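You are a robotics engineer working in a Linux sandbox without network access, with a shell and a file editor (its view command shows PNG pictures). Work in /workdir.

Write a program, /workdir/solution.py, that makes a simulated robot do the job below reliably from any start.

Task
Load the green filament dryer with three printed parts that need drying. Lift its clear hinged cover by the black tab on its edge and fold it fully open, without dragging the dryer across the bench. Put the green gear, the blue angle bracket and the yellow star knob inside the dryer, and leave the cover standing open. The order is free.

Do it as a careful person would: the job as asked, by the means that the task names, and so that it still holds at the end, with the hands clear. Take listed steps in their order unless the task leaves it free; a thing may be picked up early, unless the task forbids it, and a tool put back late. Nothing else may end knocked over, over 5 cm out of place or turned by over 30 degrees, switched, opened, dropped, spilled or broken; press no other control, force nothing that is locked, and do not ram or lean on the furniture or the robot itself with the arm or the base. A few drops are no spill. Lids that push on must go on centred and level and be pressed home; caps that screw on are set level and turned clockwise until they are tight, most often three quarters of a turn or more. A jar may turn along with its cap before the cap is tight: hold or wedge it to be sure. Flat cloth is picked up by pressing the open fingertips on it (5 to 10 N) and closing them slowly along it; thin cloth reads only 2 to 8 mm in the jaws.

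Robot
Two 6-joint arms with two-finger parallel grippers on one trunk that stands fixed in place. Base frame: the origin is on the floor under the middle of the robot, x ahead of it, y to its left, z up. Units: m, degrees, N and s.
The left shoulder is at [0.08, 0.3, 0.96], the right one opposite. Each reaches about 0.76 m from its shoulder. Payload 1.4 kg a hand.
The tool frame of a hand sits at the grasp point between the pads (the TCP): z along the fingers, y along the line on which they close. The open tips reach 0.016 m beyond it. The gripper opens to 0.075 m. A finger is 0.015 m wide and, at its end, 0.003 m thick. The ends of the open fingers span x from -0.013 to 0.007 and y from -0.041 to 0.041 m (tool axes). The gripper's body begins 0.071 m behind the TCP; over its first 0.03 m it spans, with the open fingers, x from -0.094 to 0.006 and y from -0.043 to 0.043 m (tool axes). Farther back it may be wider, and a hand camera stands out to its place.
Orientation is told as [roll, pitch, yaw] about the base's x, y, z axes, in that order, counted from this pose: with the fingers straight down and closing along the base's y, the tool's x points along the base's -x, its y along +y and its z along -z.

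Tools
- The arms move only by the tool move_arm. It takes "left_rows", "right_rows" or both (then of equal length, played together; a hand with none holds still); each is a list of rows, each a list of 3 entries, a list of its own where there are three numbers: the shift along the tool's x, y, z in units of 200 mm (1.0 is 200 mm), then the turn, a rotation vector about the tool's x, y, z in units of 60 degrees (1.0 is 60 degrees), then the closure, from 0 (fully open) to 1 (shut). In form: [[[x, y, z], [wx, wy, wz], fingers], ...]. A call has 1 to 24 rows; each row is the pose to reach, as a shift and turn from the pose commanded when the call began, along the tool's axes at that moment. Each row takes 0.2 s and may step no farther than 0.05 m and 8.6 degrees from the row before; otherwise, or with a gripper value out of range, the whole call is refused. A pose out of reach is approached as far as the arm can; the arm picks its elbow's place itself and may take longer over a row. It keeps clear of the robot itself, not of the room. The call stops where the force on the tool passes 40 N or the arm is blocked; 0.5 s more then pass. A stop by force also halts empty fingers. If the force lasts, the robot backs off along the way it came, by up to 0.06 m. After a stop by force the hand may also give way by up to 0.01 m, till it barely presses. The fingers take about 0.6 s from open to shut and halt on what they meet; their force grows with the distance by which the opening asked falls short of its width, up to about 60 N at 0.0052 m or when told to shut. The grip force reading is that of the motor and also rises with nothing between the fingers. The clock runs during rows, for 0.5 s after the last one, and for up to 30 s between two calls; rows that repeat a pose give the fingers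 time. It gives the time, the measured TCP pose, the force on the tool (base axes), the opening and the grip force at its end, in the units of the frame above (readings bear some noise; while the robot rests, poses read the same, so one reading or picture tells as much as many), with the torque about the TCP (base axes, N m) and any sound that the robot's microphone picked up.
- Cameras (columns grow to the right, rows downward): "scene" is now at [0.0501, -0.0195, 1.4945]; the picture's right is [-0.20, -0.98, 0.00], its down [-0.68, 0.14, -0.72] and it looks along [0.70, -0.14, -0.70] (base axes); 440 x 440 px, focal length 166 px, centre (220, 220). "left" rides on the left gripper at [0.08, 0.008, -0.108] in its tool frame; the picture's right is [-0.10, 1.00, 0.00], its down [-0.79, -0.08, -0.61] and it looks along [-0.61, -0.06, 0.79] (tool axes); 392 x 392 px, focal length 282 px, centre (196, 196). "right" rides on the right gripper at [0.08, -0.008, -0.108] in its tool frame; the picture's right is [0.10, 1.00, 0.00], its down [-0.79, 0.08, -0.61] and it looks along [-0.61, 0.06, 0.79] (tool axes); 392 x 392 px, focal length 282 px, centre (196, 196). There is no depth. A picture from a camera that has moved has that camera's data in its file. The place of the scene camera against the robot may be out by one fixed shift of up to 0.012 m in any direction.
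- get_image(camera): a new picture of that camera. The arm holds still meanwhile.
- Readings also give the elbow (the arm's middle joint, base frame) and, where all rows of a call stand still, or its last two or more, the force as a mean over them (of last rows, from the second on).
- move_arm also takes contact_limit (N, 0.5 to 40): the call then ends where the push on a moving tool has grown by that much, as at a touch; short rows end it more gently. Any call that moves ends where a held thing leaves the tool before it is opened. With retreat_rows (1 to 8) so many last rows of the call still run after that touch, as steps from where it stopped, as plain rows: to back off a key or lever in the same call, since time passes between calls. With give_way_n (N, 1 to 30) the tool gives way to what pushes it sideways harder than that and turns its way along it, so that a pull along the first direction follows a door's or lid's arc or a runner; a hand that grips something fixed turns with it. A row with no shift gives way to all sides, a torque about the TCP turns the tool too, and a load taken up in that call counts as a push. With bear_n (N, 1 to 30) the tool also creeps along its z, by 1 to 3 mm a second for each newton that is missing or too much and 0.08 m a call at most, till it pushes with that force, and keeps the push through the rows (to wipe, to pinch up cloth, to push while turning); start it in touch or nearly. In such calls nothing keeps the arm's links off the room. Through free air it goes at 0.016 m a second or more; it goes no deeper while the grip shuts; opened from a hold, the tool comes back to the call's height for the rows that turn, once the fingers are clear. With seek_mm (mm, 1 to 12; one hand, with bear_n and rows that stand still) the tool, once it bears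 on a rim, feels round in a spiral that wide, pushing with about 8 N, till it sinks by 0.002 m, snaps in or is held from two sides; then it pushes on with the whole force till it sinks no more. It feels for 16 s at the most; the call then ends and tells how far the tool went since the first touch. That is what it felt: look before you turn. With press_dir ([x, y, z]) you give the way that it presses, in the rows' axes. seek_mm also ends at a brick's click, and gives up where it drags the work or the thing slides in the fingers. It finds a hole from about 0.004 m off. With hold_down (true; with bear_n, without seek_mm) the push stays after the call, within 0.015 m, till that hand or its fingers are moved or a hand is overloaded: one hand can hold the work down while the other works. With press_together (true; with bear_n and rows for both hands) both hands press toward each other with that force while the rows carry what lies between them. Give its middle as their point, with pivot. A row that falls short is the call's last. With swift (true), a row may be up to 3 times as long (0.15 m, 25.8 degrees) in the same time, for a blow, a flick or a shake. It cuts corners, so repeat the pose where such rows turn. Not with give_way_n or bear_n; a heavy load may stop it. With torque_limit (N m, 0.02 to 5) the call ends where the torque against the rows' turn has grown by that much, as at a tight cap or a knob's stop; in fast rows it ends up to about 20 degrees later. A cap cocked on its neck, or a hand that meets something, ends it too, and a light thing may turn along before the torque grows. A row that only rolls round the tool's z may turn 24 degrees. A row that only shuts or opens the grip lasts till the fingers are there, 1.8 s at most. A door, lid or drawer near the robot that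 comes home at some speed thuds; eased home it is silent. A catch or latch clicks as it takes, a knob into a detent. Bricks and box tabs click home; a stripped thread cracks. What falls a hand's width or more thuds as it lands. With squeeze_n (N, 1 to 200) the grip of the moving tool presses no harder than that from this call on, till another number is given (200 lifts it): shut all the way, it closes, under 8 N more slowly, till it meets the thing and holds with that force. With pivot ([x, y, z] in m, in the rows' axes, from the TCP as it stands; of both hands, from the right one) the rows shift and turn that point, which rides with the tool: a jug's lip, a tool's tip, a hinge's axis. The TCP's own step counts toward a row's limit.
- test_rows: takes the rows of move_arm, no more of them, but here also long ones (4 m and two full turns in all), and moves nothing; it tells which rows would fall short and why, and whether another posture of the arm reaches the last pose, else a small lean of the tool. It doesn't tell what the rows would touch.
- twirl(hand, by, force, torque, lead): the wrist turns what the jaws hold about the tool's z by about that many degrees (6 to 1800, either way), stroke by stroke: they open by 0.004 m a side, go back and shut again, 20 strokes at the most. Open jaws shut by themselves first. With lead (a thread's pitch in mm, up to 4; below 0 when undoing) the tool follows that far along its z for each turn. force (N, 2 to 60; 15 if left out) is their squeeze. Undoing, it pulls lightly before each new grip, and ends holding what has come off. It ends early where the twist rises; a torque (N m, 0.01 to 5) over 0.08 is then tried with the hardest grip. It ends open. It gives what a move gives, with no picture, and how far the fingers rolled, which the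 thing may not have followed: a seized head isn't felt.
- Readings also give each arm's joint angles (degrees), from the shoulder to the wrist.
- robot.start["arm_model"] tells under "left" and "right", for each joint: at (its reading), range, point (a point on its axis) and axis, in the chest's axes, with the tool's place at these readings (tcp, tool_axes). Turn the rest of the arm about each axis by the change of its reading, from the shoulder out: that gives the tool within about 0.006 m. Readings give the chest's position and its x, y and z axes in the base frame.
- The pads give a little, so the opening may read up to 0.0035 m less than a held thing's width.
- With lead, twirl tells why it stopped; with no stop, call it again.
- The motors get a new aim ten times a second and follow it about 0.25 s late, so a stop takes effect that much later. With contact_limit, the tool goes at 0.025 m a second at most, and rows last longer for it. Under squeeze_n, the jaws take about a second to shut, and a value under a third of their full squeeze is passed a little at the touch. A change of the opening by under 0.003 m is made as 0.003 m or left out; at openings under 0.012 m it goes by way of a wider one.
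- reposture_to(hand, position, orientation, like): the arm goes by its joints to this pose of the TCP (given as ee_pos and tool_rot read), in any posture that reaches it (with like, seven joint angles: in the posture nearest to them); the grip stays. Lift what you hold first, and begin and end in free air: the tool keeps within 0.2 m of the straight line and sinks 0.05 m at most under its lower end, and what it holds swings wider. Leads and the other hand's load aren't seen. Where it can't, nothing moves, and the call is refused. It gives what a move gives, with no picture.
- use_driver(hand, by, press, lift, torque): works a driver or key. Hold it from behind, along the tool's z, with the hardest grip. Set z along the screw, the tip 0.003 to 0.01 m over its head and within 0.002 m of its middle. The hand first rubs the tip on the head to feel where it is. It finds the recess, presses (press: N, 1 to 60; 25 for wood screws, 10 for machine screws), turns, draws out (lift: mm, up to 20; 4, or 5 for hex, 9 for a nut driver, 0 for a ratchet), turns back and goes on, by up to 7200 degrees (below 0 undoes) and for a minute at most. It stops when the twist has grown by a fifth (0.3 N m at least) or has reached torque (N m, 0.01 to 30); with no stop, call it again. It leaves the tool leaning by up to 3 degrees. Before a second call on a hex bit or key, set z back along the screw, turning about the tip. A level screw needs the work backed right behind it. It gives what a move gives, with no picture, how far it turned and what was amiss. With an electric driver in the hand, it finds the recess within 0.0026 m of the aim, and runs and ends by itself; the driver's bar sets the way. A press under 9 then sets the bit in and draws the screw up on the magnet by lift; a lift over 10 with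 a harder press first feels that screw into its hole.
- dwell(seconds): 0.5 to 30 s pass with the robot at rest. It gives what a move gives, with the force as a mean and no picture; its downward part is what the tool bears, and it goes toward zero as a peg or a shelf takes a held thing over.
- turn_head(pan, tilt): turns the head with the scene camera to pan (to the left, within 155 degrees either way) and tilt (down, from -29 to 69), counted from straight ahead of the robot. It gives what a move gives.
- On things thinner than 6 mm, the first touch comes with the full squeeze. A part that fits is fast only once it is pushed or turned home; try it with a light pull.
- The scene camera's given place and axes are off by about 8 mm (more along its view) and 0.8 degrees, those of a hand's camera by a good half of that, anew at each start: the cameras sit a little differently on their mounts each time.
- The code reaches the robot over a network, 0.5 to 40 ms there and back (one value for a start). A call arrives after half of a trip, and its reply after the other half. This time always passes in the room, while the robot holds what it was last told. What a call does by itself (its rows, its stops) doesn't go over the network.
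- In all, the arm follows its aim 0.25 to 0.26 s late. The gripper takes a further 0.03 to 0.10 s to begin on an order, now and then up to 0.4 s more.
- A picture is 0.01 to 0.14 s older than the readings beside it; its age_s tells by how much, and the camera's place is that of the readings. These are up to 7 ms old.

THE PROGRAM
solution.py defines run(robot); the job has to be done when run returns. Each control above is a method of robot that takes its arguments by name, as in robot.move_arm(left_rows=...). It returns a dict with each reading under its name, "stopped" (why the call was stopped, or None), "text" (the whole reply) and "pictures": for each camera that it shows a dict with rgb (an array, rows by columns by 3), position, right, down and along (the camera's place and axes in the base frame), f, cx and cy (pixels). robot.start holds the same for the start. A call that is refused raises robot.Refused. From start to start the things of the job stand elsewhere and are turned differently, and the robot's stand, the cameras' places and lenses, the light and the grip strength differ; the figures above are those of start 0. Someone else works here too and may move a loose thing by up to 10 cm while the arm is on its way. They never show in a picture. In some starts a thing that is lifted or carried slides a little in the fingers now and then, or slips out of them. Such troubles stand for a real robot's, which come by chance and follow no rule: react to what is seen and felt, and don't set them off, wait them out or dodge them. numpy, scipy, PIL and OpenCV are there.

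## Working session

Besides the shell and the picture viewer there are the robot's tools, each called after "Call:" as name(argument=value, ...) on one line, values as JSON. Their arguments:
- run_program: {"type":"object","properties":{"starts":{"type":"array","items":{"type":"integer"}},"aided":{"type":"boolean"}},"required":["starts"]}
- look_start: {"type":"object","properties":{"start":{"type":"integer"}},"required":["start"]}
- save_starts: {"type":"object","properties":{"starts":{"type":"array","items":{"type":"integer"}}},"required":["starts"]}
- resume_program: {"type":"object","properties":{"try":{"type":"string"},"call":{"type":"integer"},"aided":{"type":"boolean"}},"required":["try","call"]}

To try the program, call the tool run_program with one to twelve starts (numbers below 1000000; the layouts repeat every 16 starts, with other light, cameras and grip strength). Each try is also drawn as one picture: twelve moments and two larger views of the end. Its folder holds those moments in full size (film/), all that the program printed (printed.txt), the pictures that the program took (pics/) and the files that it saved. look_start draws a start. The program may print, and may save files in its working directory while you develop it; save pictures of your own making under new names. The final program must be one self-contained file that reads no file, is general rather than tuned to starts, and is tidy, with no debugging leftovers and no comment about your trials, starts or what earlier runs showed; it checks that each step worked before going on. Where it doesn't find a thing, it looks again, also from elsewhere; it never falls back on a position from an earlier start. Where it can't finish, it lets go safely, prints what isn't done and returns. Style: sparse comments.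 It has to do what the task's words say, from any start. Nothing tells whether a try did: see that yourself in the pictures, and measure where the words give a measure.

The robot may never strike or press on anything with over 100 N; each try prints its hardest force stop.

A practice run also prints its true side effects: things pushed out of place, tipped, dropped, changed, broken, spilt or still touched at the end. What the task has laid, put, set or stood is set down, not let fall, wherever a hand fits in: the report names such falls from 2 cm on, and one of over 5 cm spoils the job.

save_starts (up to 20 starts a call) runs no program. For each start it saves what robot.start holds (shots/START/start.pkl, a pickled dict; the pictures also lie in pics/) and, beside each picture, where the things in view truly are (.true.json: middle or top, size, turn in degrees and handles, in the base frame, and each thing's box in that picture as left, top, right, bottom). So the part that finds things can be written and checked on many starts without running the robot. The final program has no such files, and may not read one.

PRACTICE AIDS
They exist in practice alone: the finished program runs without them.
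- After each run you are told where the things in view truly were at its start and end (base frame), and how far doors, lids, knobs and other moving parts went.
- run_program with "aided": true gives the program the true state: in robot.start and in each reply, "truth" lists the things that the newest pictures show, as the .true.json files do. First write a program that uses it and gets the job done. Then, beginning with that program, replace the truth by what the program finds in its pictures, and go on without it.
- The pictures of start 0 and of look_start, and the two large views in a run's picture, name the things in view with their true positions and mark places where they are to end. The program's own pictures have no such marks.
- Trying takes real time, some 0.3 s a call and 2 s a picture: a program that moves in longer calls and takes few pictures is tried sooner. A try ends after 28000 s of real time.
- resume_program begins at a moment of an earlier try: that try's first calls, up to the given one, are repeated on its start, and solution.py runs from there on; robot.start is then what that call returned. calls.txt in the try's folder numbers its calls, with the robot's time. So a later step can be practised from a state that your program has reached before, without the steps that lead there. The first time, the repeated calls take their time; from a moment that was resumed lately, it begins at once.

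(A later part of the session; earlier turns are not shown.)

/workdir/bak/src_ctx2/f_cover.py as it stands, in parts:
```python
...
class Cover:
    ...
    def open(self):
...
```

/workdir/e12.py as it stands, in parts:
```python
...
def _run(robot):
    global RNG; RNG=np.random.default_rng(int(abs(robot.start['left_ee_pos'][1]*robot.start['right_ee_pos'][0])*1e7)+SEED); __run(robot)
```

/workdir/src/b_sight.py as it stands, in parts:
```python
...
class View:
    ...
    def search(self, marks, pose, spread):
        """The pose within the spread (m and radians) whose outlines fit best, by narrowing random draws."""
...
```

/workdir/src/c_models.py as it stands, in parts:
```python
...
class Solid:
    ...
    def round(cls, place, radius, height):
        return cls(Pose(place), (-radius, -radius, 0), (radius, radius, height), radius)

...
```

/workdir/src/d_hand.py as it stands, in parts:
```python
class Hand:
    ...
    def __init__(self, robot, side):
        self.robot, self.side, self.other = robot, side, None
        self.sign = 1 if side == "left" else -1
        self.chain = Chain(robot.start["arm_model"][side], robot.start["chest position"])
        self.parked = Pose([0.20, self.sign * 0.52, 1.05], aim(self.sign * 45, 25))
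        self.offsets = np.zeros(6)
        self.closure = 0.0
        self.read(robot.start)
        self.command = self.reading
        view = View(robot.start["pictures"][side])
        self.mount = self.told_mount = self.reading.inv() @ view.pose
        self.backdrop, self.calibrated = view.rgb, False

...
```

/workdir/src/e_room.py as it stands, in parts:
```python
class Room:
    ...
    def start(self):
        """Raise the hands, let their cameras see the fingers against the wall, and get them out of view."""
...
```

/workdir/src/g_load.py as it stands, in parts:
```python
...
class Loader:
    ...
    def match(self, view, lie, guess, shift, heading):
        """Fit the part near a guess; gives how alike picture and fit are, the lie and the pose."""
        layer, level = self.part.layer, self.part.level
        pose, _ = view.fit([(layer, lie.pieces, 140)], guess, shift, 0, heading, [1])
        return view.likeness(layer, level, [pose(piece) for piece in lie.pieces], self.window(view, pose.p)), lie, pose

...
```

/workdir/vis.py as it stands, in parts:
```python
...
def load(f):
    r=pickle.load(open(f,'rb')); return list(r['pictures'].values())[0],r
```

```bash
cd /workdir && cat > sd.py <<'EOF'
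import re,sys,glob,numpy as np
for d in sorted(sum([glob.glob(f'runs/{a}*') for a in sys.argv[1:]],[])):
    out=[]; z=None
    for l in open(d+'/dev.txt'):
        if ' plan ' in l: z=0.85+float(re.search(r'place \[(.*?)\]',l).group(1).split()[2]); seq=[]
        elif z and re.search(r'>(carry|set_down)',l) and (m:=re.match(r'\d+ \w \S+ \S* \[(.*?)\]',l)):
            seq.append(round(1000*(float(m.group(1).split()[2])-z)))
            if 'release>grip' in l: out.append(seq[-4:])
    print(d[5:],out)
EOF
python3 sd.py 028; grep -E "overview>best_fit" runs/028_start26/dev.txt | cut -c1-150; python3 - <<'EOF'
import pickle,glob,cv2,numpy as np
fs=sorted(glob.glob('/workdir/runs/028_start26/p*_scene.pkl')); print(fs)
ims=[cv2.resize(pickle.load(open(f,'rb'))['pictures']['scene']['rgb'],None,fx=1.6,fy=1.6,interpolation=cv2.INTER_CUBIC) for f in fs[:3]]
cv2.imwrite('/workdir/pics/m.png',np.hstack(ims)[...,::-1])
EOF
```

```text
028_start16 [[7, 1, 1], [4, 11, -1, -3], [6, 10, -1, 0]]
028_start17 [[10, 0, 0], [10, 1, 1], [7, 6, 6]]
028_start18 [[17, 9, 0, 0], [6, 7, -2, -2], [22, 9, 4, -2]]
028_start19 [[18, 11, 1, 2], [4, 13, -4, -4], [19, 13, -2, -8]]
028_start20 [[19, 10, -1, -3], [19, 13, -2, -1], [7, 2, 2]]
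028_start21 [[19, 11, -1, -2], [13, 9, -1, -3], [12, 2, 0]]
028_start22 [[15, 1, 1], [13, -1, -2], [22, 9, 5, 5]]
028_start23 [[8, 0, -1], [20, 10, -4, -4], [19, 7, 0, 0]]
028_start24 [[20, 10, 2, 0], [7, -3, -3], [22, 7, 0, -6]]
028_start25 [[22, 9, 2, 3], [7, 0, 0], [7, 2, 0]]
028_start26 [[19, 13, 1, 0], [7, -2, -2], [21, 9, 0, 0]]
028_start27 [[12, 2, 2], [6, 4, 4], [5, 9, 1, 1]]
   fit 9 load_dryer>open_cover>overview>best_fit olive share 0.22 at [ 0.5334 -0.4229  0.8454] moved [-11.7  -2.7  -4.7] [-0.   0.1 -7. ]
   fit 10 load_dryer>open_cover>overview>best_fit olive share 0.58 at [ 0.422  -0.0308  0.8574] moved [-5.6  6.8  7.3] [-0.6 -0.  -0.3]
   fit 11 load_dryer>open_cover>overview>best_fit olive share 0.26 at [ 0.5819 -0.8036  0.8983] moved [ 6.6 -9.5 48.2] [-0.   0.  -1.5]
   fit 12 load_dryer>open_cover>overview>best_fit olive share 0.27 at [ 0.5786 -0.7126  0.8354] moved [ 30.8  18.1 -14.7] [-0.   0.1 -2.3]
   fit 33 load_dryer>open_cover>overview>best_fit olive share 0.63 at [ 0.4124 -0.0147  0.8675] moved [ -2.8 -11.2  17.5] [-0.2  0.   1.2]
   fit 34 load_dryer>open_cover>overview>best_fit olive share 0.20 at [ 0.5369 -0.4206  0.8438] moved [-8.1 -0.4 -6.4] [-0.1 -0.1 -3.7]
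   fit 35 load_dryer>open_cover>overview>best_fit olive share 0.13 at [0.4107 0.2881 0.851 ] moved [-0.3 -3.   0.9] [ 0.  -0.   2.6]
   fit 36 load_dryer>open_cover>overview>best_fit olive share 0.63 at [ 0.4172 -0.0224  0.8626] moved [-10.   14.2  12.5] [-0.5 -0.   0.4]
   fit 37 load_dryer>open_cover>overview>best_fit olive share 0.27 at [ 0.5821 -0.8038  0.8981] moved [ 6.8 -9.7 47.9] [ 0.   0.1 -1.5]
   fit 38 load_dryer>open_cover>overview>best_fit olive share 0.26 at [ 0.5786 -0.7126  0.8355] moved [ 30.7  18.1 -14.6] [-0.   0.  -2.3]
   fit 76 _dryer>stow><genexpr>>places>overview>best_fit olive share 0.65 at [ 0.4087 -0.0074  0.8713] moved [-6.5 -3.9 21.3] [-0.3  0.1  1.9]
   fit 77 _dryer>stow><genexpr>>places>overview>best_fit olive share 0.21 at [ 0.5328 -0.4229  0.8457] moved [-12.2  -2.8  -4.4] [-0.1  0.  -7.3]
   fit 78 _dryer>stow><genexpr>>places>overview>best_fit olive share 0.63 at [ 0.4213 -0.0294  0.8583] moved [-6.6  8.8  8.2] [-0.6 -0.  -0.1]
   fit 79 _dryer>stow><genexpr>>places>overview>best_fit olive share 0.27 at [ 0.5822 -0.8043  0.8982] moved [ 6.5 -9.4 48. ] [-0.   0.1 -1.4]
   fit 80 _dryer>stow><genexpr>>places>overview>best_fit olive share 0.13 at [0.422  0.2938 0.8463] moved [ 4.6  6.2 -3.9] [0.1 0.2 6.8]
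   fit 81 _dryer>stow><genexpr>>places>overview>best_fit olive share 0.27 at [ 0.5786 -0.7127  0.8348] moved [ 30.8  18.1 -15.3] [ 0.   0.1 -2.2]
   fit 121 load_dryer>open_cover>overview>best_fit olive share 0.64 at [ 0.4118 -0.0132  0.8681] moved [-3.4 -9.7 18.1] [-0.3  0.   1.5]
   fit 122 load_dryer>open_cover>overview>best_fit olive share 0.24 at [ 0.5333 -0.4237  0.8461] moved [-11.8  -3.6  -4.1] [-0.   0.  -7.5]
   fit 123 load_dryer>open_cover>overview>best_fit olive share 0.63 at [ 0.4202 -0.0273  0.8596] moved [-7.2 10.1  9.4] [-0.6 -0.2  0.1]
   fit 124 load_dryer>open_cover>overview>best_fit olive share 0.28 at [ 0.5819 -0.8035  0.8984] moved [ 6.6 -9.4 48.3] [-0.1  0.1 -1.4]
   fit 125 load_dryer>open_cover>overview>best_fit olive share 0.12 at [0.4212 0.2941 0.8472] moved [ 5.1  4.8 -3. ] [0.1 0.1 6.8]
   fit 126 load_dryer>open_cover>overview>best_fit olive share 0.28 at [ 0.5787 -0.7129  0.8348] moved [ 30.9  17.9 -15.3] [ 0.   0.1 -2.2]
['/workdir/runs/028_start26/p005_scene.pkl', '/workdir/runs/028_start26/p011_scene.pkl', '/workdir/runs/028_start26/p022_scene.pkl', '/workdir/runs/028_start26/p030_scene.pkl']
```

View /workdir/pics/m.png

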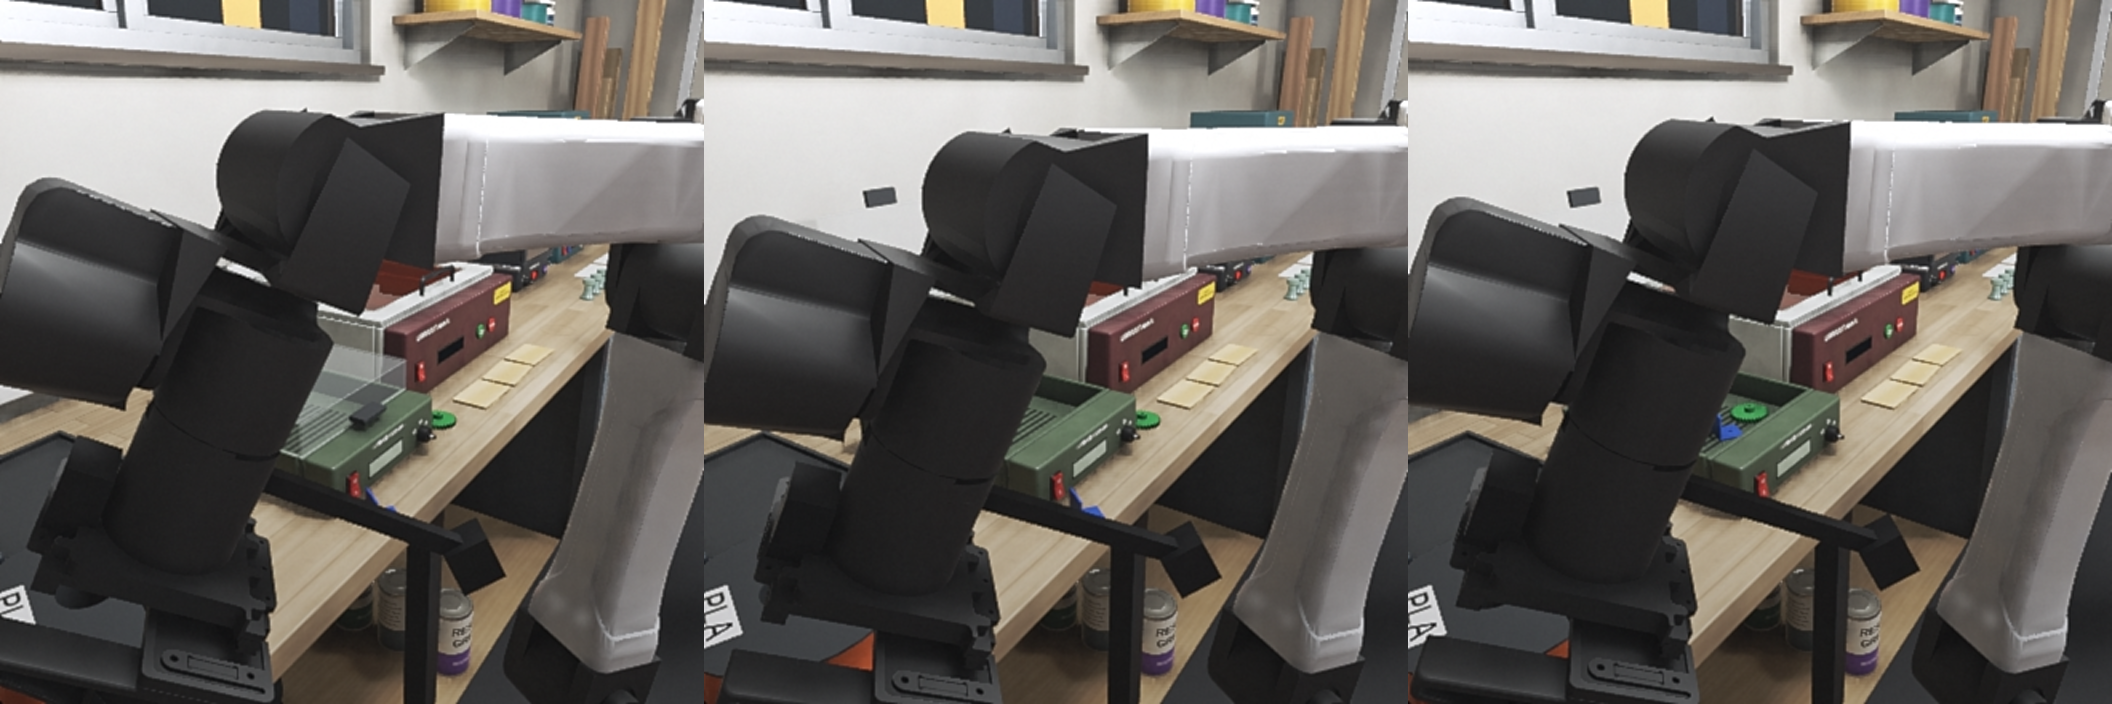

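Call:
save_starts(starts=[200,201,202,203,204,205,206,207,208,209,210,211,212,213,214,215,216,217,218,219])

```text
shots/200: start.pkl, pics/000_scene.true.json, pics/000_right.true.json, pics/000_left.true.json
shots/201: start.pkl, pics/000_scene.true.json, pics/000_right.true.json, pics/000_left.true.json
shots/202: start.pkl, pics/000_scene.true.json, pics/000_right.true.json, pics/000_left.true.json
shots/203: start.pkl, pics/000_scene.true.json, pics/000_right.true.json, pics/000_left.true.json
shots/204: start.pkl, pics/000_scene.true.json, pics/000_right.true.json, pics/000_left.true.json
shots/205: start.pkl, pics/000_scene.true.json, pics/000_right.true.json, pics/000_left.true.json
shots/206: start.pkl, pics/000_scene.true.json, pics/000_right.true.json, pics/000_left.true.json
shots/207: start.pkl, pics/000_scene.true.json, pics/000_right.true.json, pics/000_left.true.json
shots/208: start.pkl, pics/000_scene.true.json, pics/000_right.true.json, pics/000_left.true.json
shots/209: start.pkl, pics/000_scene.true.json, pics/000_right.true.json, pics/000_left.true.json
shots/210: start.pkl, pics/000_scene.true.json, pics/000_right.true.json, pics/000_left.true.json
shots/211: start.pkl, pics/000_scene.true.json, pics/000_right.true.json, pics/000_left.true.json
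shots/212: start.pkl, pics/000_scene.true.json, pics/000_right.true.json, pics/000_left.true.json
shots/213: start.pkl, pics/000_scene.true.json, pics/000_right.true.json, pics/000_left.true.json
shots/214: start.pkl, pics/000_scene.true.json, pics/000_right.true.json, pics/000_left.true.json
shots/215: start.pkl, pics/000_scene.true.json, pics/000_right.true.json, pics/000_left.true.json
shots/216: start.pkl, pics/000_scene.true.json, pics/000_right.true.json, pics/000_left.true.json
shots/217: start.pkl, pics/000_scene.true.json, pics/000_right.true.json, pics/000_left.true.json
shots/218: start.pkl, pics/000_scene.true.json, pics/000_right.true.json, pics/000_left.true.json
shots/219: start.pkl, pics/000_scene.true.json, pics/000_right.true.json, pics/000_left.true.json
```

```bash
cd /workdir; python3 - <<'EOF'
import pickle,glob,numpy as np
for d in sorted(glob.glob('/workdir/runs/028*')):
    f=sorted(glob.glob(d+'/p*_scene.pkl'))[0]; q=pickle.load(open(f,'rb')); p=q['pictures']['scene']
    print(d[-7:],np.round(p['position'],2),np.round(p['along'],2),round(p['f']),p['rgb'].shape,q['state'].get('head pan, tilt'))
EOF
```

```text
start16 [0.05 0.01 1.49] [ 0.69  0.06 -0.72] 173 (440, 440, 3) [5.2, 46.3]
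start17 [0.06 0.02 1.51] [ 0.78  0.12 -0.62] 174 (440, 440, 3) [8.7, 38.0]
start18 [ 0.05 -0.01  1.5 ] [ 0.73 -0.1  -0.68] 225 (440, 440, 3) [-8.1, 42.9]
start19 [ 0.05 -0.02  1.5 ] [ 0.75 -0.11 -0.65] 191 (440, 440, 3) [-8.6, 40.3]
start20 [-0.18  0.57  1.88] [ 0.48 -0.55 -0.69] 604 (440, 440, 3) None
start21 [ 0.05 -0.01  1.49] [ 0.68 -0.11 -0.73] 217 (440, 440, 3) [-8.9, 46.8]
start22 [ 0.05 -0.01  1.49] [ 0.71 -0.09 -0.7 ] 204 (440, 440, 3) [-7.1, 44.3]
start23 [-0.08  0.57  2.01] [ 0.39 -0.46 -0.8 ] 604 (440, 440, 3) None
start24 [ 0.05 -0.01  1.49] [ 0.68 -0.07 -0.73] 205 (440, 440, 3) [-5.7, 46.8]
start25 [0.05 0.   1.49] [ 0.69  0.01 -0.72] 210 (440, 440, 3) [0.8, 46.1]
start26 [0.   0.67 1.33] [ 0.53 -0.78 -0.34] 430 (440, 440, 3) None
start27 [0.05 0.01 1.49] [ 0.66  0.05 -0.75] 176 (440, 440, 3) [4.7, 48.6]
```

Call:
save_starts(starts=[220,221,222,223,224,225,226,227,228,229,230,231,232,233,234,235,236,237,238,239])

```text
shots/220: start.pkl, pics/000_scene.true.json, pics/000_right.true.json, pics/000_left.true.json
shots/221: start.pkl, pics/000_scene.true.json, pics/000_right.true.json, pics/000_left.true.json
shots/222: start.pkl, pics/000_scene.true.json, pics/000_right.true.json, pics/000_left.true.json
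shots/223: start.pkl, pics/000_scene.true.json, pics/000_right.true.json, pics/000_left.true.json
shots/224: start.pkl, pics/000_scene.true.json, pics/000_right.true.json, pics/000_left.true.json
shots/225: start.pkl, pics/000_scene.true.json, pics/000_right.true.json, pics/000_left.true.json
shots/226: start.pkl, pics/000_scene.true.json, pics/000_right.true.json, pics/000_left.true.json
shots/227: start.pkl, pics/000_scene.true.json, pics/000_right.true.json, pics/000_left.true.json
shots/228: start.pkl, pics/000_scene.true.json, pics/000_right.true.json, pics/000_left.true.json
shots/229: start.pkl, pics/000_scene.true.json, pics/000_right.true.json, pics/000_left.true.json
shots/230: start.pkl, pics/000_scene.true.json, pics/000_right.true.json, pics/000_left.true.json
shots/231: start.pkl, pics/000_scene.true.json, pics/000_right.true.json, pics/000_left.true.json
shots/232: start.pkl, pics/000_scene.true.json, pics/000_right.true.json, pics/000_left.true.json
shots/233: start.pkl, pics/000_scene.true.json, pics/000_right.true.json, pics/000_left.true.json
shots/234: start.pkl, pics/000_scene.true.json, pics/000_right.true.json, pics/000_left.true.json
shots/235: start.pkl, pics/000_scene.true.json, pics/000_right.true.json, pics/000_left.true.json
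shots/236: start.pkl, pics/000_scene.true.json, pics/000_right.true.json, pics/000_left.true.json
shots/237: start.pkl, pics/000_scene.true.json, pics/000_right.true.json, pics/000_left.true.json
shots/238: start.pkl, pics/000_scene.true.json, pics/000_right.true.json, pics/000_left.true.json
shots/239: start.pkl, pics/000_scene.true.json, pics/000_right.true.json, pics/000_left.true.json
```

Call:
save_starts(starts=[240,241,242,243,244,245,246,247,248,249,250,251,252,253,254,255,256,257,258,259])

```text
shots/240: start.pkl, pics/000_scene.true.json, pics/000_right.true.json, pics/000_left.true.json
shots/241: start.pkl, pics/000_scene.true.json, pics/000_right.true.json, pics/000_left.true.json
shots/242: start.pkl, pics/000_scene.true.json, pics/000_right.true.json, pics/000_left.true.json
shots/243: start.pkl, pics/000_scene.true.json, pics/000_right.true.json, pics/000_left.true.json
shots/244: start.pkl, pics/000_scene.true.json, pics/000_right.true.json, pics/000_left.true.json
shots/245: start.pkl, pics/000_scene.true.json, pics/000_right.true.json, pics/000_left.true.json
shots/246: start.pkl, pics/000_scene.true.json, pics/000_right.true.json, pics/000_left.true.json
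shots/247: start.pkl, pics/000_scene.true.json, pics/000_right.true.json, pics/000_left.true.json
shots/248: start.pkl, pics/000_scene.true.json, pics/000_right.true.json, pics/000_left.true.json
shots/249: start.pkl, pics/000_scene.true.json, pics/000_right.true.json, pics/000_left.true.json
shots/250: start.pkl, pics/000_scene.true.json, pics/000_right.true.json, pics/000_left.true.json
shots/251: start.pkl, pics/000_scene.true.json, pics/000_right.true.json, pics/000_left.true.json
shots/252: start.pkl, pics/000_scene.true.json, pics/000_right.true.json, pics/000_left.true.json
shots/253: start.pkl, pics/000_scene.true.json, pics/000_right.true.json, pics/000_left.true.json
shots/254: start.pkl, pics/000_scene.true.json, pics/000_right.true.json, pics/000_left.true.json
shots/255: start.pkl, pics/000_scene.true.json, pics/000_right.true.json, pics/000_left.true.json
shots/256: start.pkl, pics/000_scene.true.json, pics/000_right.true.json, pics/000_left.true.json
shots/257: start.pkl, pics/000_scene.true.json, pics/000_right.true.json, pics/000_left.true.json
shots/258: start.pkl, pics/000_scene.true.json, pics/000_right.true.json, pics/000_left.true.json
shots/259: start.pkl, pics/000_scene.true.json, pics/000_right.true.json, pics/000_left.true.json
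```

Call:
save_starts(starts=[260,261,262,263,264,265,266,267,268,269,270,271,272,273,274,275,276,277,278,279])

```text
shots/260: start.pkl, pics/000_scene.true.json, pics/000_right.true.json, pics/000_left.true.json
shots/261: start.pkl, pics/000_scene.true.json, pics/000_right.true.json, pics/000_left.true.json
shots/262: start.pkl, pics/000_scene.true.json, pics/000_right.true.json, pics/000_left.true.json
shots/263: start.pkl, pics/000_scene.true.json, pics/000_right.true.json, pics/000_left.true.json
shots/264: start.pkl, pics/000_scene.true.json, pics/000_right.true.json, pics/000_left.true.json
shots/265: start.pkl, pics/000_scene.true.json, pics/000_right.true.json, pics/000_left.true.json
shots/266: start.pkl, pics/000_scene.true.json, pics/000_right.true.json, pics/000_left.true.json
shots/267: start.pkl, pics/000_scene.true.json, pics/000_right.true.json, pics/000_left.true.json
shots/268: start.pkl, pics/000_scene.true.json, pics/000_right.true.json, pics/000_left.true.json
shots/269: start.pkl, pics/000_scene.true.json, pics/000_right.true.json, pics/000_left.true.json
shots/270: start.pkl, pics/000_scene.true.json, pics/000_right.true.json, pics/000_left.true.json
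shots/271: start.pkl, pics/000_scene.true.json, pics/000_right.true.json, pics/000_left.true.json
shots/272: start.pkl, pics/000_scene.true.json, pics/000_right.true.json, pics/000_left.true.json
shots/273: start.pkl, pics/000_scene.true.json, pics/000_right.true.json, pics/000_left.true.json
shots/274: start.pkl, pics/000_scene.true.json, pics/000_right.true.json, pics/000_left.true.json
shots/275: start.pkl, pics/000_scene.true.json, pics/000_right.true.json, pics/000_left.true.json
shots/276: start.pkl, pics/000_scene.true.json, pics/000_right.true.json, pics/000_left.true.json
shots/277: start.pkl, pics/000_scene.true.json, pics/000_right.true.json, pics/000_left.true.json
shots/278: start.pkl, pics/000_scene.true.json, pics/000_right.true.json, pics/000_left.true.json
shots/279: start.pkl, pics/000_scene.true.json, pics/000_right.true.json, pics/000_left.true.json
```

Call:
save_starts(starts=[280,281,282,283,284,285,286,287,288,289,290,291,292,293,294,295,296,297,298,299])

```text
shots/280: start.pkl, pics/000_scene.true.json, pics/000_right.true.json, pics/000_left.true.json
shots/281: start.pkl, pics/000_scene.true.json, pics/000_right.true.json, pics/000_left.true.json
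shots/282: start.pkl, pics/000_scene.true.json, pics/000_right.true.json, pics/000_left.true.json
shots/283: start.pkl, pics/000_scene.true.json, pics/000_right.true.json, pics/000_left.true.json
shots/284: start.pkl, pics/000_scene.true.json, pics/000_right.true.json, pics/000_left.true.json
shots/285: start.pkl, pics/000_scene.true.json, pics/000_right.true.json, pics/000_left.true.json
shots/286: start.pkl, pics/000_scene.true.json, pics/000_right.true.json, pics/000_left.true.json
shots/287: start.pkl, pics/000_scene.true.json, pics/000_right.true.json, pics/000_left.true.json
shots/288: start.pkl, pics/000_scene.true.json, pics/000_right.true.json, pics/000_left.true.json
shots/289: start.pkl, pics/000_scene.true.json, pics/000_right.true.json, pics/000_left.true.json
shots/290: start.pkl, pics/000_scene.true.json, pics/000_right.true.json, pics/000_left.true.json
shots/291: start.pkl, pics/000_scene.true.json, pics/000_right.true.json, pics/000_left.true.json
shots/292: start.pkl, pics/000_scene.true.json, pics/000_right.true.json, pics/000_left.true.json
shots/293: start.pkl, pics/000_scene.true.json, pics/000_right.true.json, pics/000_left.true.json
shots/294: start.pkl, pics/000_scene.true.json, pics/000_right.true.json, pics/000_left.true.json
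shots/295: start.pkl, pics/000_scene.true.json, pics/000_right.true.json, pics/000_left.true.json
shots/296: start.pkl, pics/000_scene.true.json, pics/000_right.true.json, pics/000_left.true.json
shots/297: start.pkl, pics/000_scene.true.json, pics/000_right.true.json, pics/000_left.true.json
shots/298: start.pkl, pics/000_scene.true.json, pics/000_right.true.json, pics/000_left.true.json
shots/299: start.pkl, pics/000_scene.true.json, pics/000_right.true.json, pics/000_left.true.json
```

```bash
cd /workdir && cat > t19.py <<'EOF'
import pickle,glob,numpy as np,os,cv2
H=[];ims=[]
for n in sorted(map(int,os.listdir('shots'))):
    s=pickle.load(open(f'shots/{n}/start.pkl','rb')); p=s['pictures']['scene']
    if 'head pan, tilt' in s: H.append([*p['position'],*s['head pan, tilt'],p['f'],*s['chest position'],*s['left_ee_pos'],*s['right_ee_pos'],s['pictures']['left']['f']])
    else:
        print(n,n%16,np.round(p['position'],2),np.round(p['along'],2),round(p['f']),p['rgb'].shape[:2])
        im=cv2.resize(p['rgb'],(300,300),interpolation=cv2.INTER_AREA); cv2.putText(im,str(n),(5,20),0,0.7,(255,0,255),2); ims.append(im)
H=np.array(H); np.set_printoptions(suppress=True,linewidth=200,precision=3); print(len(H)); print(H.min(0)); print(H.max(0))
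while len(ims)%6: ims.append(ims[0]*0)
cv2.imwrite('pics/m.png',np.vstack([np.hstack(ims[i:i+6]) for i in range(0,len(ims),6)])[...,::-1])
EOF
python3 t19.py
```

```text
7 7 [-0.1   0.57  1.99] [ 0.42 -0.46 -0.78] 604 (440, 440)
14 14 [-0.04  0.39  1.72] [ 0.55 -0.39 -0.73] 470 (440, 440)
200 8 [-0.31 -0.89  2.19] [ 0.45  0.54 -0.71] 604 (440, 440)
206 14 [-0.05  0.38  1.72] [ 0.57 -0.38 -0.73] 471 (440, 440)
211 3 [-0.14  0.64  1.92] [ 0.42 -0.55 -0.72] 604 (440, 440)
217 9 [-0.52  1.19  1.56] [ 0.56 -0.77 -0.3 ] 604 (440, 440)
221 13 [ 0.05 -0.51  1.65] [ 0.41  0.58 -0.7 ] 426 (440, 440)
222 14 [-0.1   0.48  2.1 ] [ 0.43 -0.34 -0.84] 604 (440, 440)
233 9 [-0.33  0.89  1.33] [ 0.59 -0.78 -0.21] 604 (440, 440)
238 14 [-0.93  1.28  2.12] [ 0.65 -0.58 -0.5 ] 604 (440, 440)
242 2 [-0.14 -0.59  1.96] [ 0.45  0.46 -0.76] 604 (440, 440)
254 14 [-0.12  0.45  2.09] [ 0.45 -0.32 -0.83] 604 (440, 440)
265 9 [-0.86  0.86  1.45] [ 0.81 -0.55 -0.22] 604 (440, 440)
270 14 [-0.73  1.02  1.6 ] [ 0.73 -0.61 -0.32] 604 (440, 440)
279 7 [-0.07  0.5   2.05] [ 0.42 -0.44 -0.79] 604 (440, 440)
286 14 [-0.76  0.99  1.56] [ 0.75 -0.59 -0.3 ] 604 (440, 440)
288 0 [-0.16  0.58  1.96] [ 0.43 -0.5  -0.76] 604 (440, 440)
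289 1 [-0.8   1.52  1.8 ] [ 0.59 -0.73 -0.34] 604 (440, 440)
295 7 [0.03 0.45 1.67] [ 0.45 -0.52 -0.73] 435 (440, 440)
97
[  0.042  -0.03    1.483 -17.4    37.9   164.4    -0.     -0.      0.96    0.302   0.197   0.883   0.303  -0.303   0.883 281.5  ]
[  0.058   0.025   1.506  15.8    51.1   228.7     0.      0.      0.96    0.485   0.303   0.889   0.399  -0.297   0.885 281.5  ]
```

View /workdir/pics/m.png

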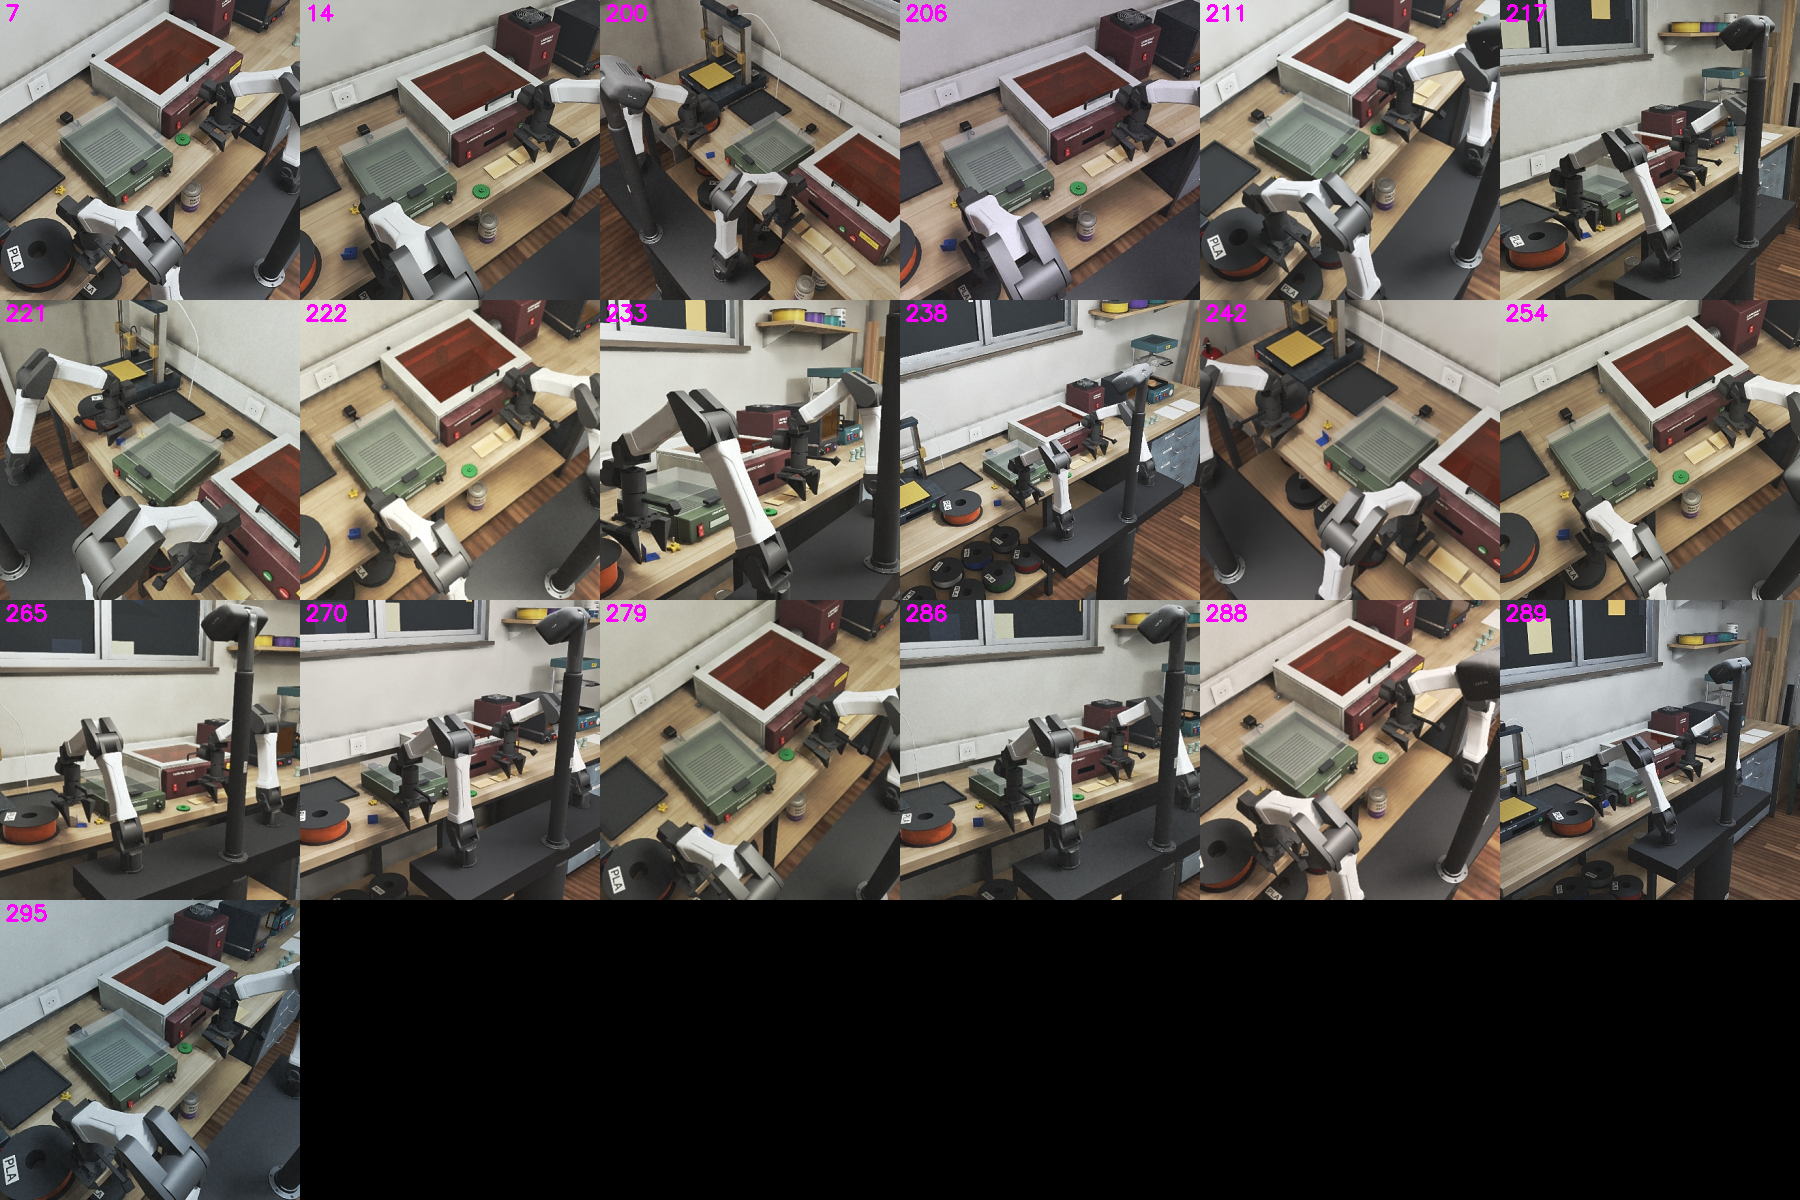

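```bash
cd /workdir && wc -l src/*.py && cat src/e_room.py
```

```text
  144 src/a_arm.py
  169 src/b_sight.py
  125 src/c_models.py
  169 src/d_hand.py
  163 src/e_room.py
  194 src/f_cover.py
  262 src/g_load.py
   34 src/h_run.py
 1260 total


class Room:
    """What is known of the bench, and how the hands get about above it."""

    def __init__(self, robot):
        self.robot = robot
        self.hands = left, right = Hand(robot, "left"), Hand(robot, "right")
        left.other, right.other = right, left
        self.parts = printed_parts()
        self.survey = self.engraver = self.spool = None
        self.angle = 0.0

    @property
    def dryer(self):
        return self.survey.dryer

    def in_well(self, place, margin=0.0):
        x, y, _ = self.dryer.inv()(place)
        return 0.057 + margin < x < 0.293 - margin and abs(y) < 0.112 - margin

    def solids(self, without=None):
        found = [Solid(self.dryer, *box) for box in DRYER_BOXES]
        found += [Solid(self.dryer @ cover(self.angle), *box) for box in COVER_BOXES]
        if self.engraver:
            found += [Solid(self.engraver, *box) for box in ENGRAVER_BOXES]
        if self.spool:
            found.append(Solid.round(self.spool.p, 102, 66))
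        return found + [part.solid() for part in self.parts if part.pose and part is not without]

    def clearance(self, poses, balls, without=None):
        """The free space round the balls at each pose; what is near the fingertips may come down to the ground."""
        points, radius = np.array([pose(balls[:, :3]) for pose in poses]), balls[:, 3]
        free = np.min([solid.distance(points) for solid in self.solids(without)], axis=0) - radius
        floor = Solid(self.dryer, (0, -125, 0), (304, 125, 1000 * WELL_FLOOR)).distance(points)
        ground = np.minimum(floor, points[..., 2] - BENCH - 0.008) - radius
        return np.minimum(free.min(1), ground[:, balls[:, 2] < -0.05].min(1))

    def route(self, hand, a, b, balls, without=None):
        """Poses from a to b that keep the balls clear, with no more of a detour than need be; None if there are none."""
        ends = self.clearance([a, b], balls, without).min()
        best, most = None, min(0.004, ends - 0.002)
        for back, top in product((0, 0.07), np.arange(min(a.p[2], b.p[2]), max(a.p[2], b.p[2], BENCH + 0.26), 0.025)):
            up, over = (hand.raised(pose, max(top - pose.p[2], 0)) for pose in (a, b))
            middle = hand.chain.sweep(up, over, 0.01)
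            via = [up, middle[len(middle) // 2].shifted(vec(-back, 0, 0)), over]
            if min(hand.chain.slack(pose) for pose in via) < -5:
                continue

            def poses(step):
                across = hand.chain.sweep(*via[:2], step, 220 * step) + hand.chain.sweep(*via[1:], step, 220 * step)
                return line(a, up, step) + across + line(over, b, min(step, 0.02))

            free = self.clearance(poses(0.012), balls, without).min()
            if free > most:
                best, most = poses(0.035), free
            if free >= min(0.018, ends - 0.002):
                break
        return best

    def travel(self, hand, goal, gap=OPEN):
        path = self.route(hand, hand.aim, goal, hand_balls(gap))
        if path is None:
            raise Failed("there is no clear way for the hand")
        if not hand.follow(path):
            raise Failed("the hand was stopped on its way")

    def park(self, hand):
        if hand.aim.gap_to(hand.parked)[0] > 0.02:
            self.travel(hand, hand.parked)

    def start(self):
        """Raise the hands, let their cameras see the fingers against the wall, and get them out of view."""
        play({hand: [hand.raised(hand.aim, 0.11)] for hand in self.hands})
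        for lean, z in ((60, 1.12), (18, 1.10)):
            goals = {hand: Pose([0.27, hand.sign * 0.38, z], aim(0, lean)) for hand in self.hands}
            play({hand: hand.chain.sweep(hand.aim, goal) for hand, goal in goals.items()})
            views = [hand.look() for hand in self.hands]
        for view in views:
            self.find_spool(view)
        play({hand: hand.chain.sweep(hand.aim, hand.parked) for hand in self.hands})

    def views(self):
        """Pictures of the bench: the scene camera's as it stands, then with the head turned, then the hands'."""
        def scene():
            return View(self.robot.get_image(camera="scene")["pictures"]["scene"])

        yield scene()
        yield scene()
        if "head pan, tilt" in self.robot.start:
            for pan in (0, 30, -30):
                self.robot.turn_head(pan=pan, tilt=45)
                yield scene()
        for hand in self.hands:
            hand.swing(Pose([0.27, hand.sign * 0.22, 1.15], aim(-hand.sign * 25, 30)))
            view = hand.look()
            hand.swing(hand.parked)
            yield view

    @staticmethod
    def best_fit(view, marks, guesses, shift, tilt, heading, least):
        fits = [view.fit(marks, guess, shift, tilt, heading, [1]) for guess in guesses]
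        pose, share = max(fits, key=lambda fit: fit[1], default=(None, 0))
        return pose if share > least else None

    def overview(self):
        """A picture of the whole bench, its camera set right by where the dryer shows in it."""
        for hand in self.hands:
            self.park(hand)
        for view in self.views():
            guesses = [Pose(spot - SWITCH.mean(0)) for spot in view.spots("red", 0.8, BENCH + 0.03, 0.008, 0.035)]
            known = [self.dryer] if self.survey else []
            seen = self.best_fit(view, DRYER_MARKS, known + guesses, 0.014, 0.8, 10, 0.52)
            if seen:
                break
        else:
            raise Failed("the dryer is not to be seen")
        if not self.survey:
            self.survey = Survey(self.hands, seen)
        elif np.any(np.array(self.dryer.gap_to(seen)) > (0.045, 4)):
            self.survey.moved_to(seen)
        view.pose = self.dryer @ seen.inv() @ view.pose
        self.find_neighbours(view)
        return view

    def find_neighbours(self, view):
        guesses = [Pose(spot - mark.mean(0)) for layer, level, mark in (("green", 0.45, START_KEY), ("yellow", 0.9, LABEL))
                   for spot in view.spots(layer, level, BENCH + mark[:, 2].mean(), 0.006, 0.06)[:3]]
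        self.engraver = self.best_fit(view, ENGRAVER_MARKS, guesses, vec(0.012, 0.012, 0.001), 0, 2, 0.5) or self.engraver
        self.find_spool(view)

    def find_spool(self, view):
        """Start from where it was, and from the places where a dark ring of its size stands out most."""
        places = np.array(list(product(np.arange(0.3, 0.8, 0.012), np.arange(-0.8, 0.8, 0.012), [BENCH])))
        ways = drum(1000, 0, 0)[:24]
        rim = places[:, None] + 0.064 * UP * ((places - view.pose.p) @ ways.T > 0)[..., None]
        inner, outer = (view.project(rim + radius * ways) for radius in (0.090, 0.108))
        step = np.clip(sample(view.layers["dark"], inner) - sample(view.layers["dark"], outer), -0.5, 0.7)
        score = (step * sample(view.free, inner) * sample(view.free, outer)).sum(1)
        guesses = [self.spool] if self.spool else []
        while len(guesses) < 3:
            guesses.append(Pose(places[score.argmax()]))
            score[np.linalg.norm(places - guesses[-1].p, axis=1) < 0.1] = -np.inf
        self.spool = self.best_fit(view, SPOOL_MARKS, guesses, vec(0.012, 0.012, 0.001), 0, 0, 0.55) or self.spool

    def sight_dryer(self, hand, point=UP * 0):
        """The shut dryer's pose, placed so that its point lies where this hand sees it."""
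        view = hand.look()
        fits = {angle: view.fit(DRYER_MARKS + [("dark", [cover(angle)(TAB)], 80)], self.dryer, 0.012, 2.5, 2.5)
                for angle in (0, ON_CATCH)}
        self.angle = max(fits, key=lambda angle: fits[angle][1] + 0.03 * (angle == self.angle))
        seen, share = fits[self.angle]
        in_tool = hand.pose.inv() @ seen
        if share < 0.4 or not self.survey.update(hand, seen):
            raise Failed("the dryer is not where it was")
        return self.dryer.shifted((hand.pose @ in_tool)(point) - self.dryer(point))

    def face_dryer(self, hand):
        """Show this hand's camera the dryer's front, which tells how far the arm is from its readings."""
        poses = [self.dryer @ Pose([-0.05, hand.sign * y, 0.13], aim(-hand.sign * yaw, 38))
                 for y, yaw in ((0.02, 0), (0.05, 10), (0.08, 20), (0.12, 30))]
        self.travel(hand, max(poses, key=lambda pose: min(hand.slack(pose), 25)))
        self.sight_dryer(hand)
```

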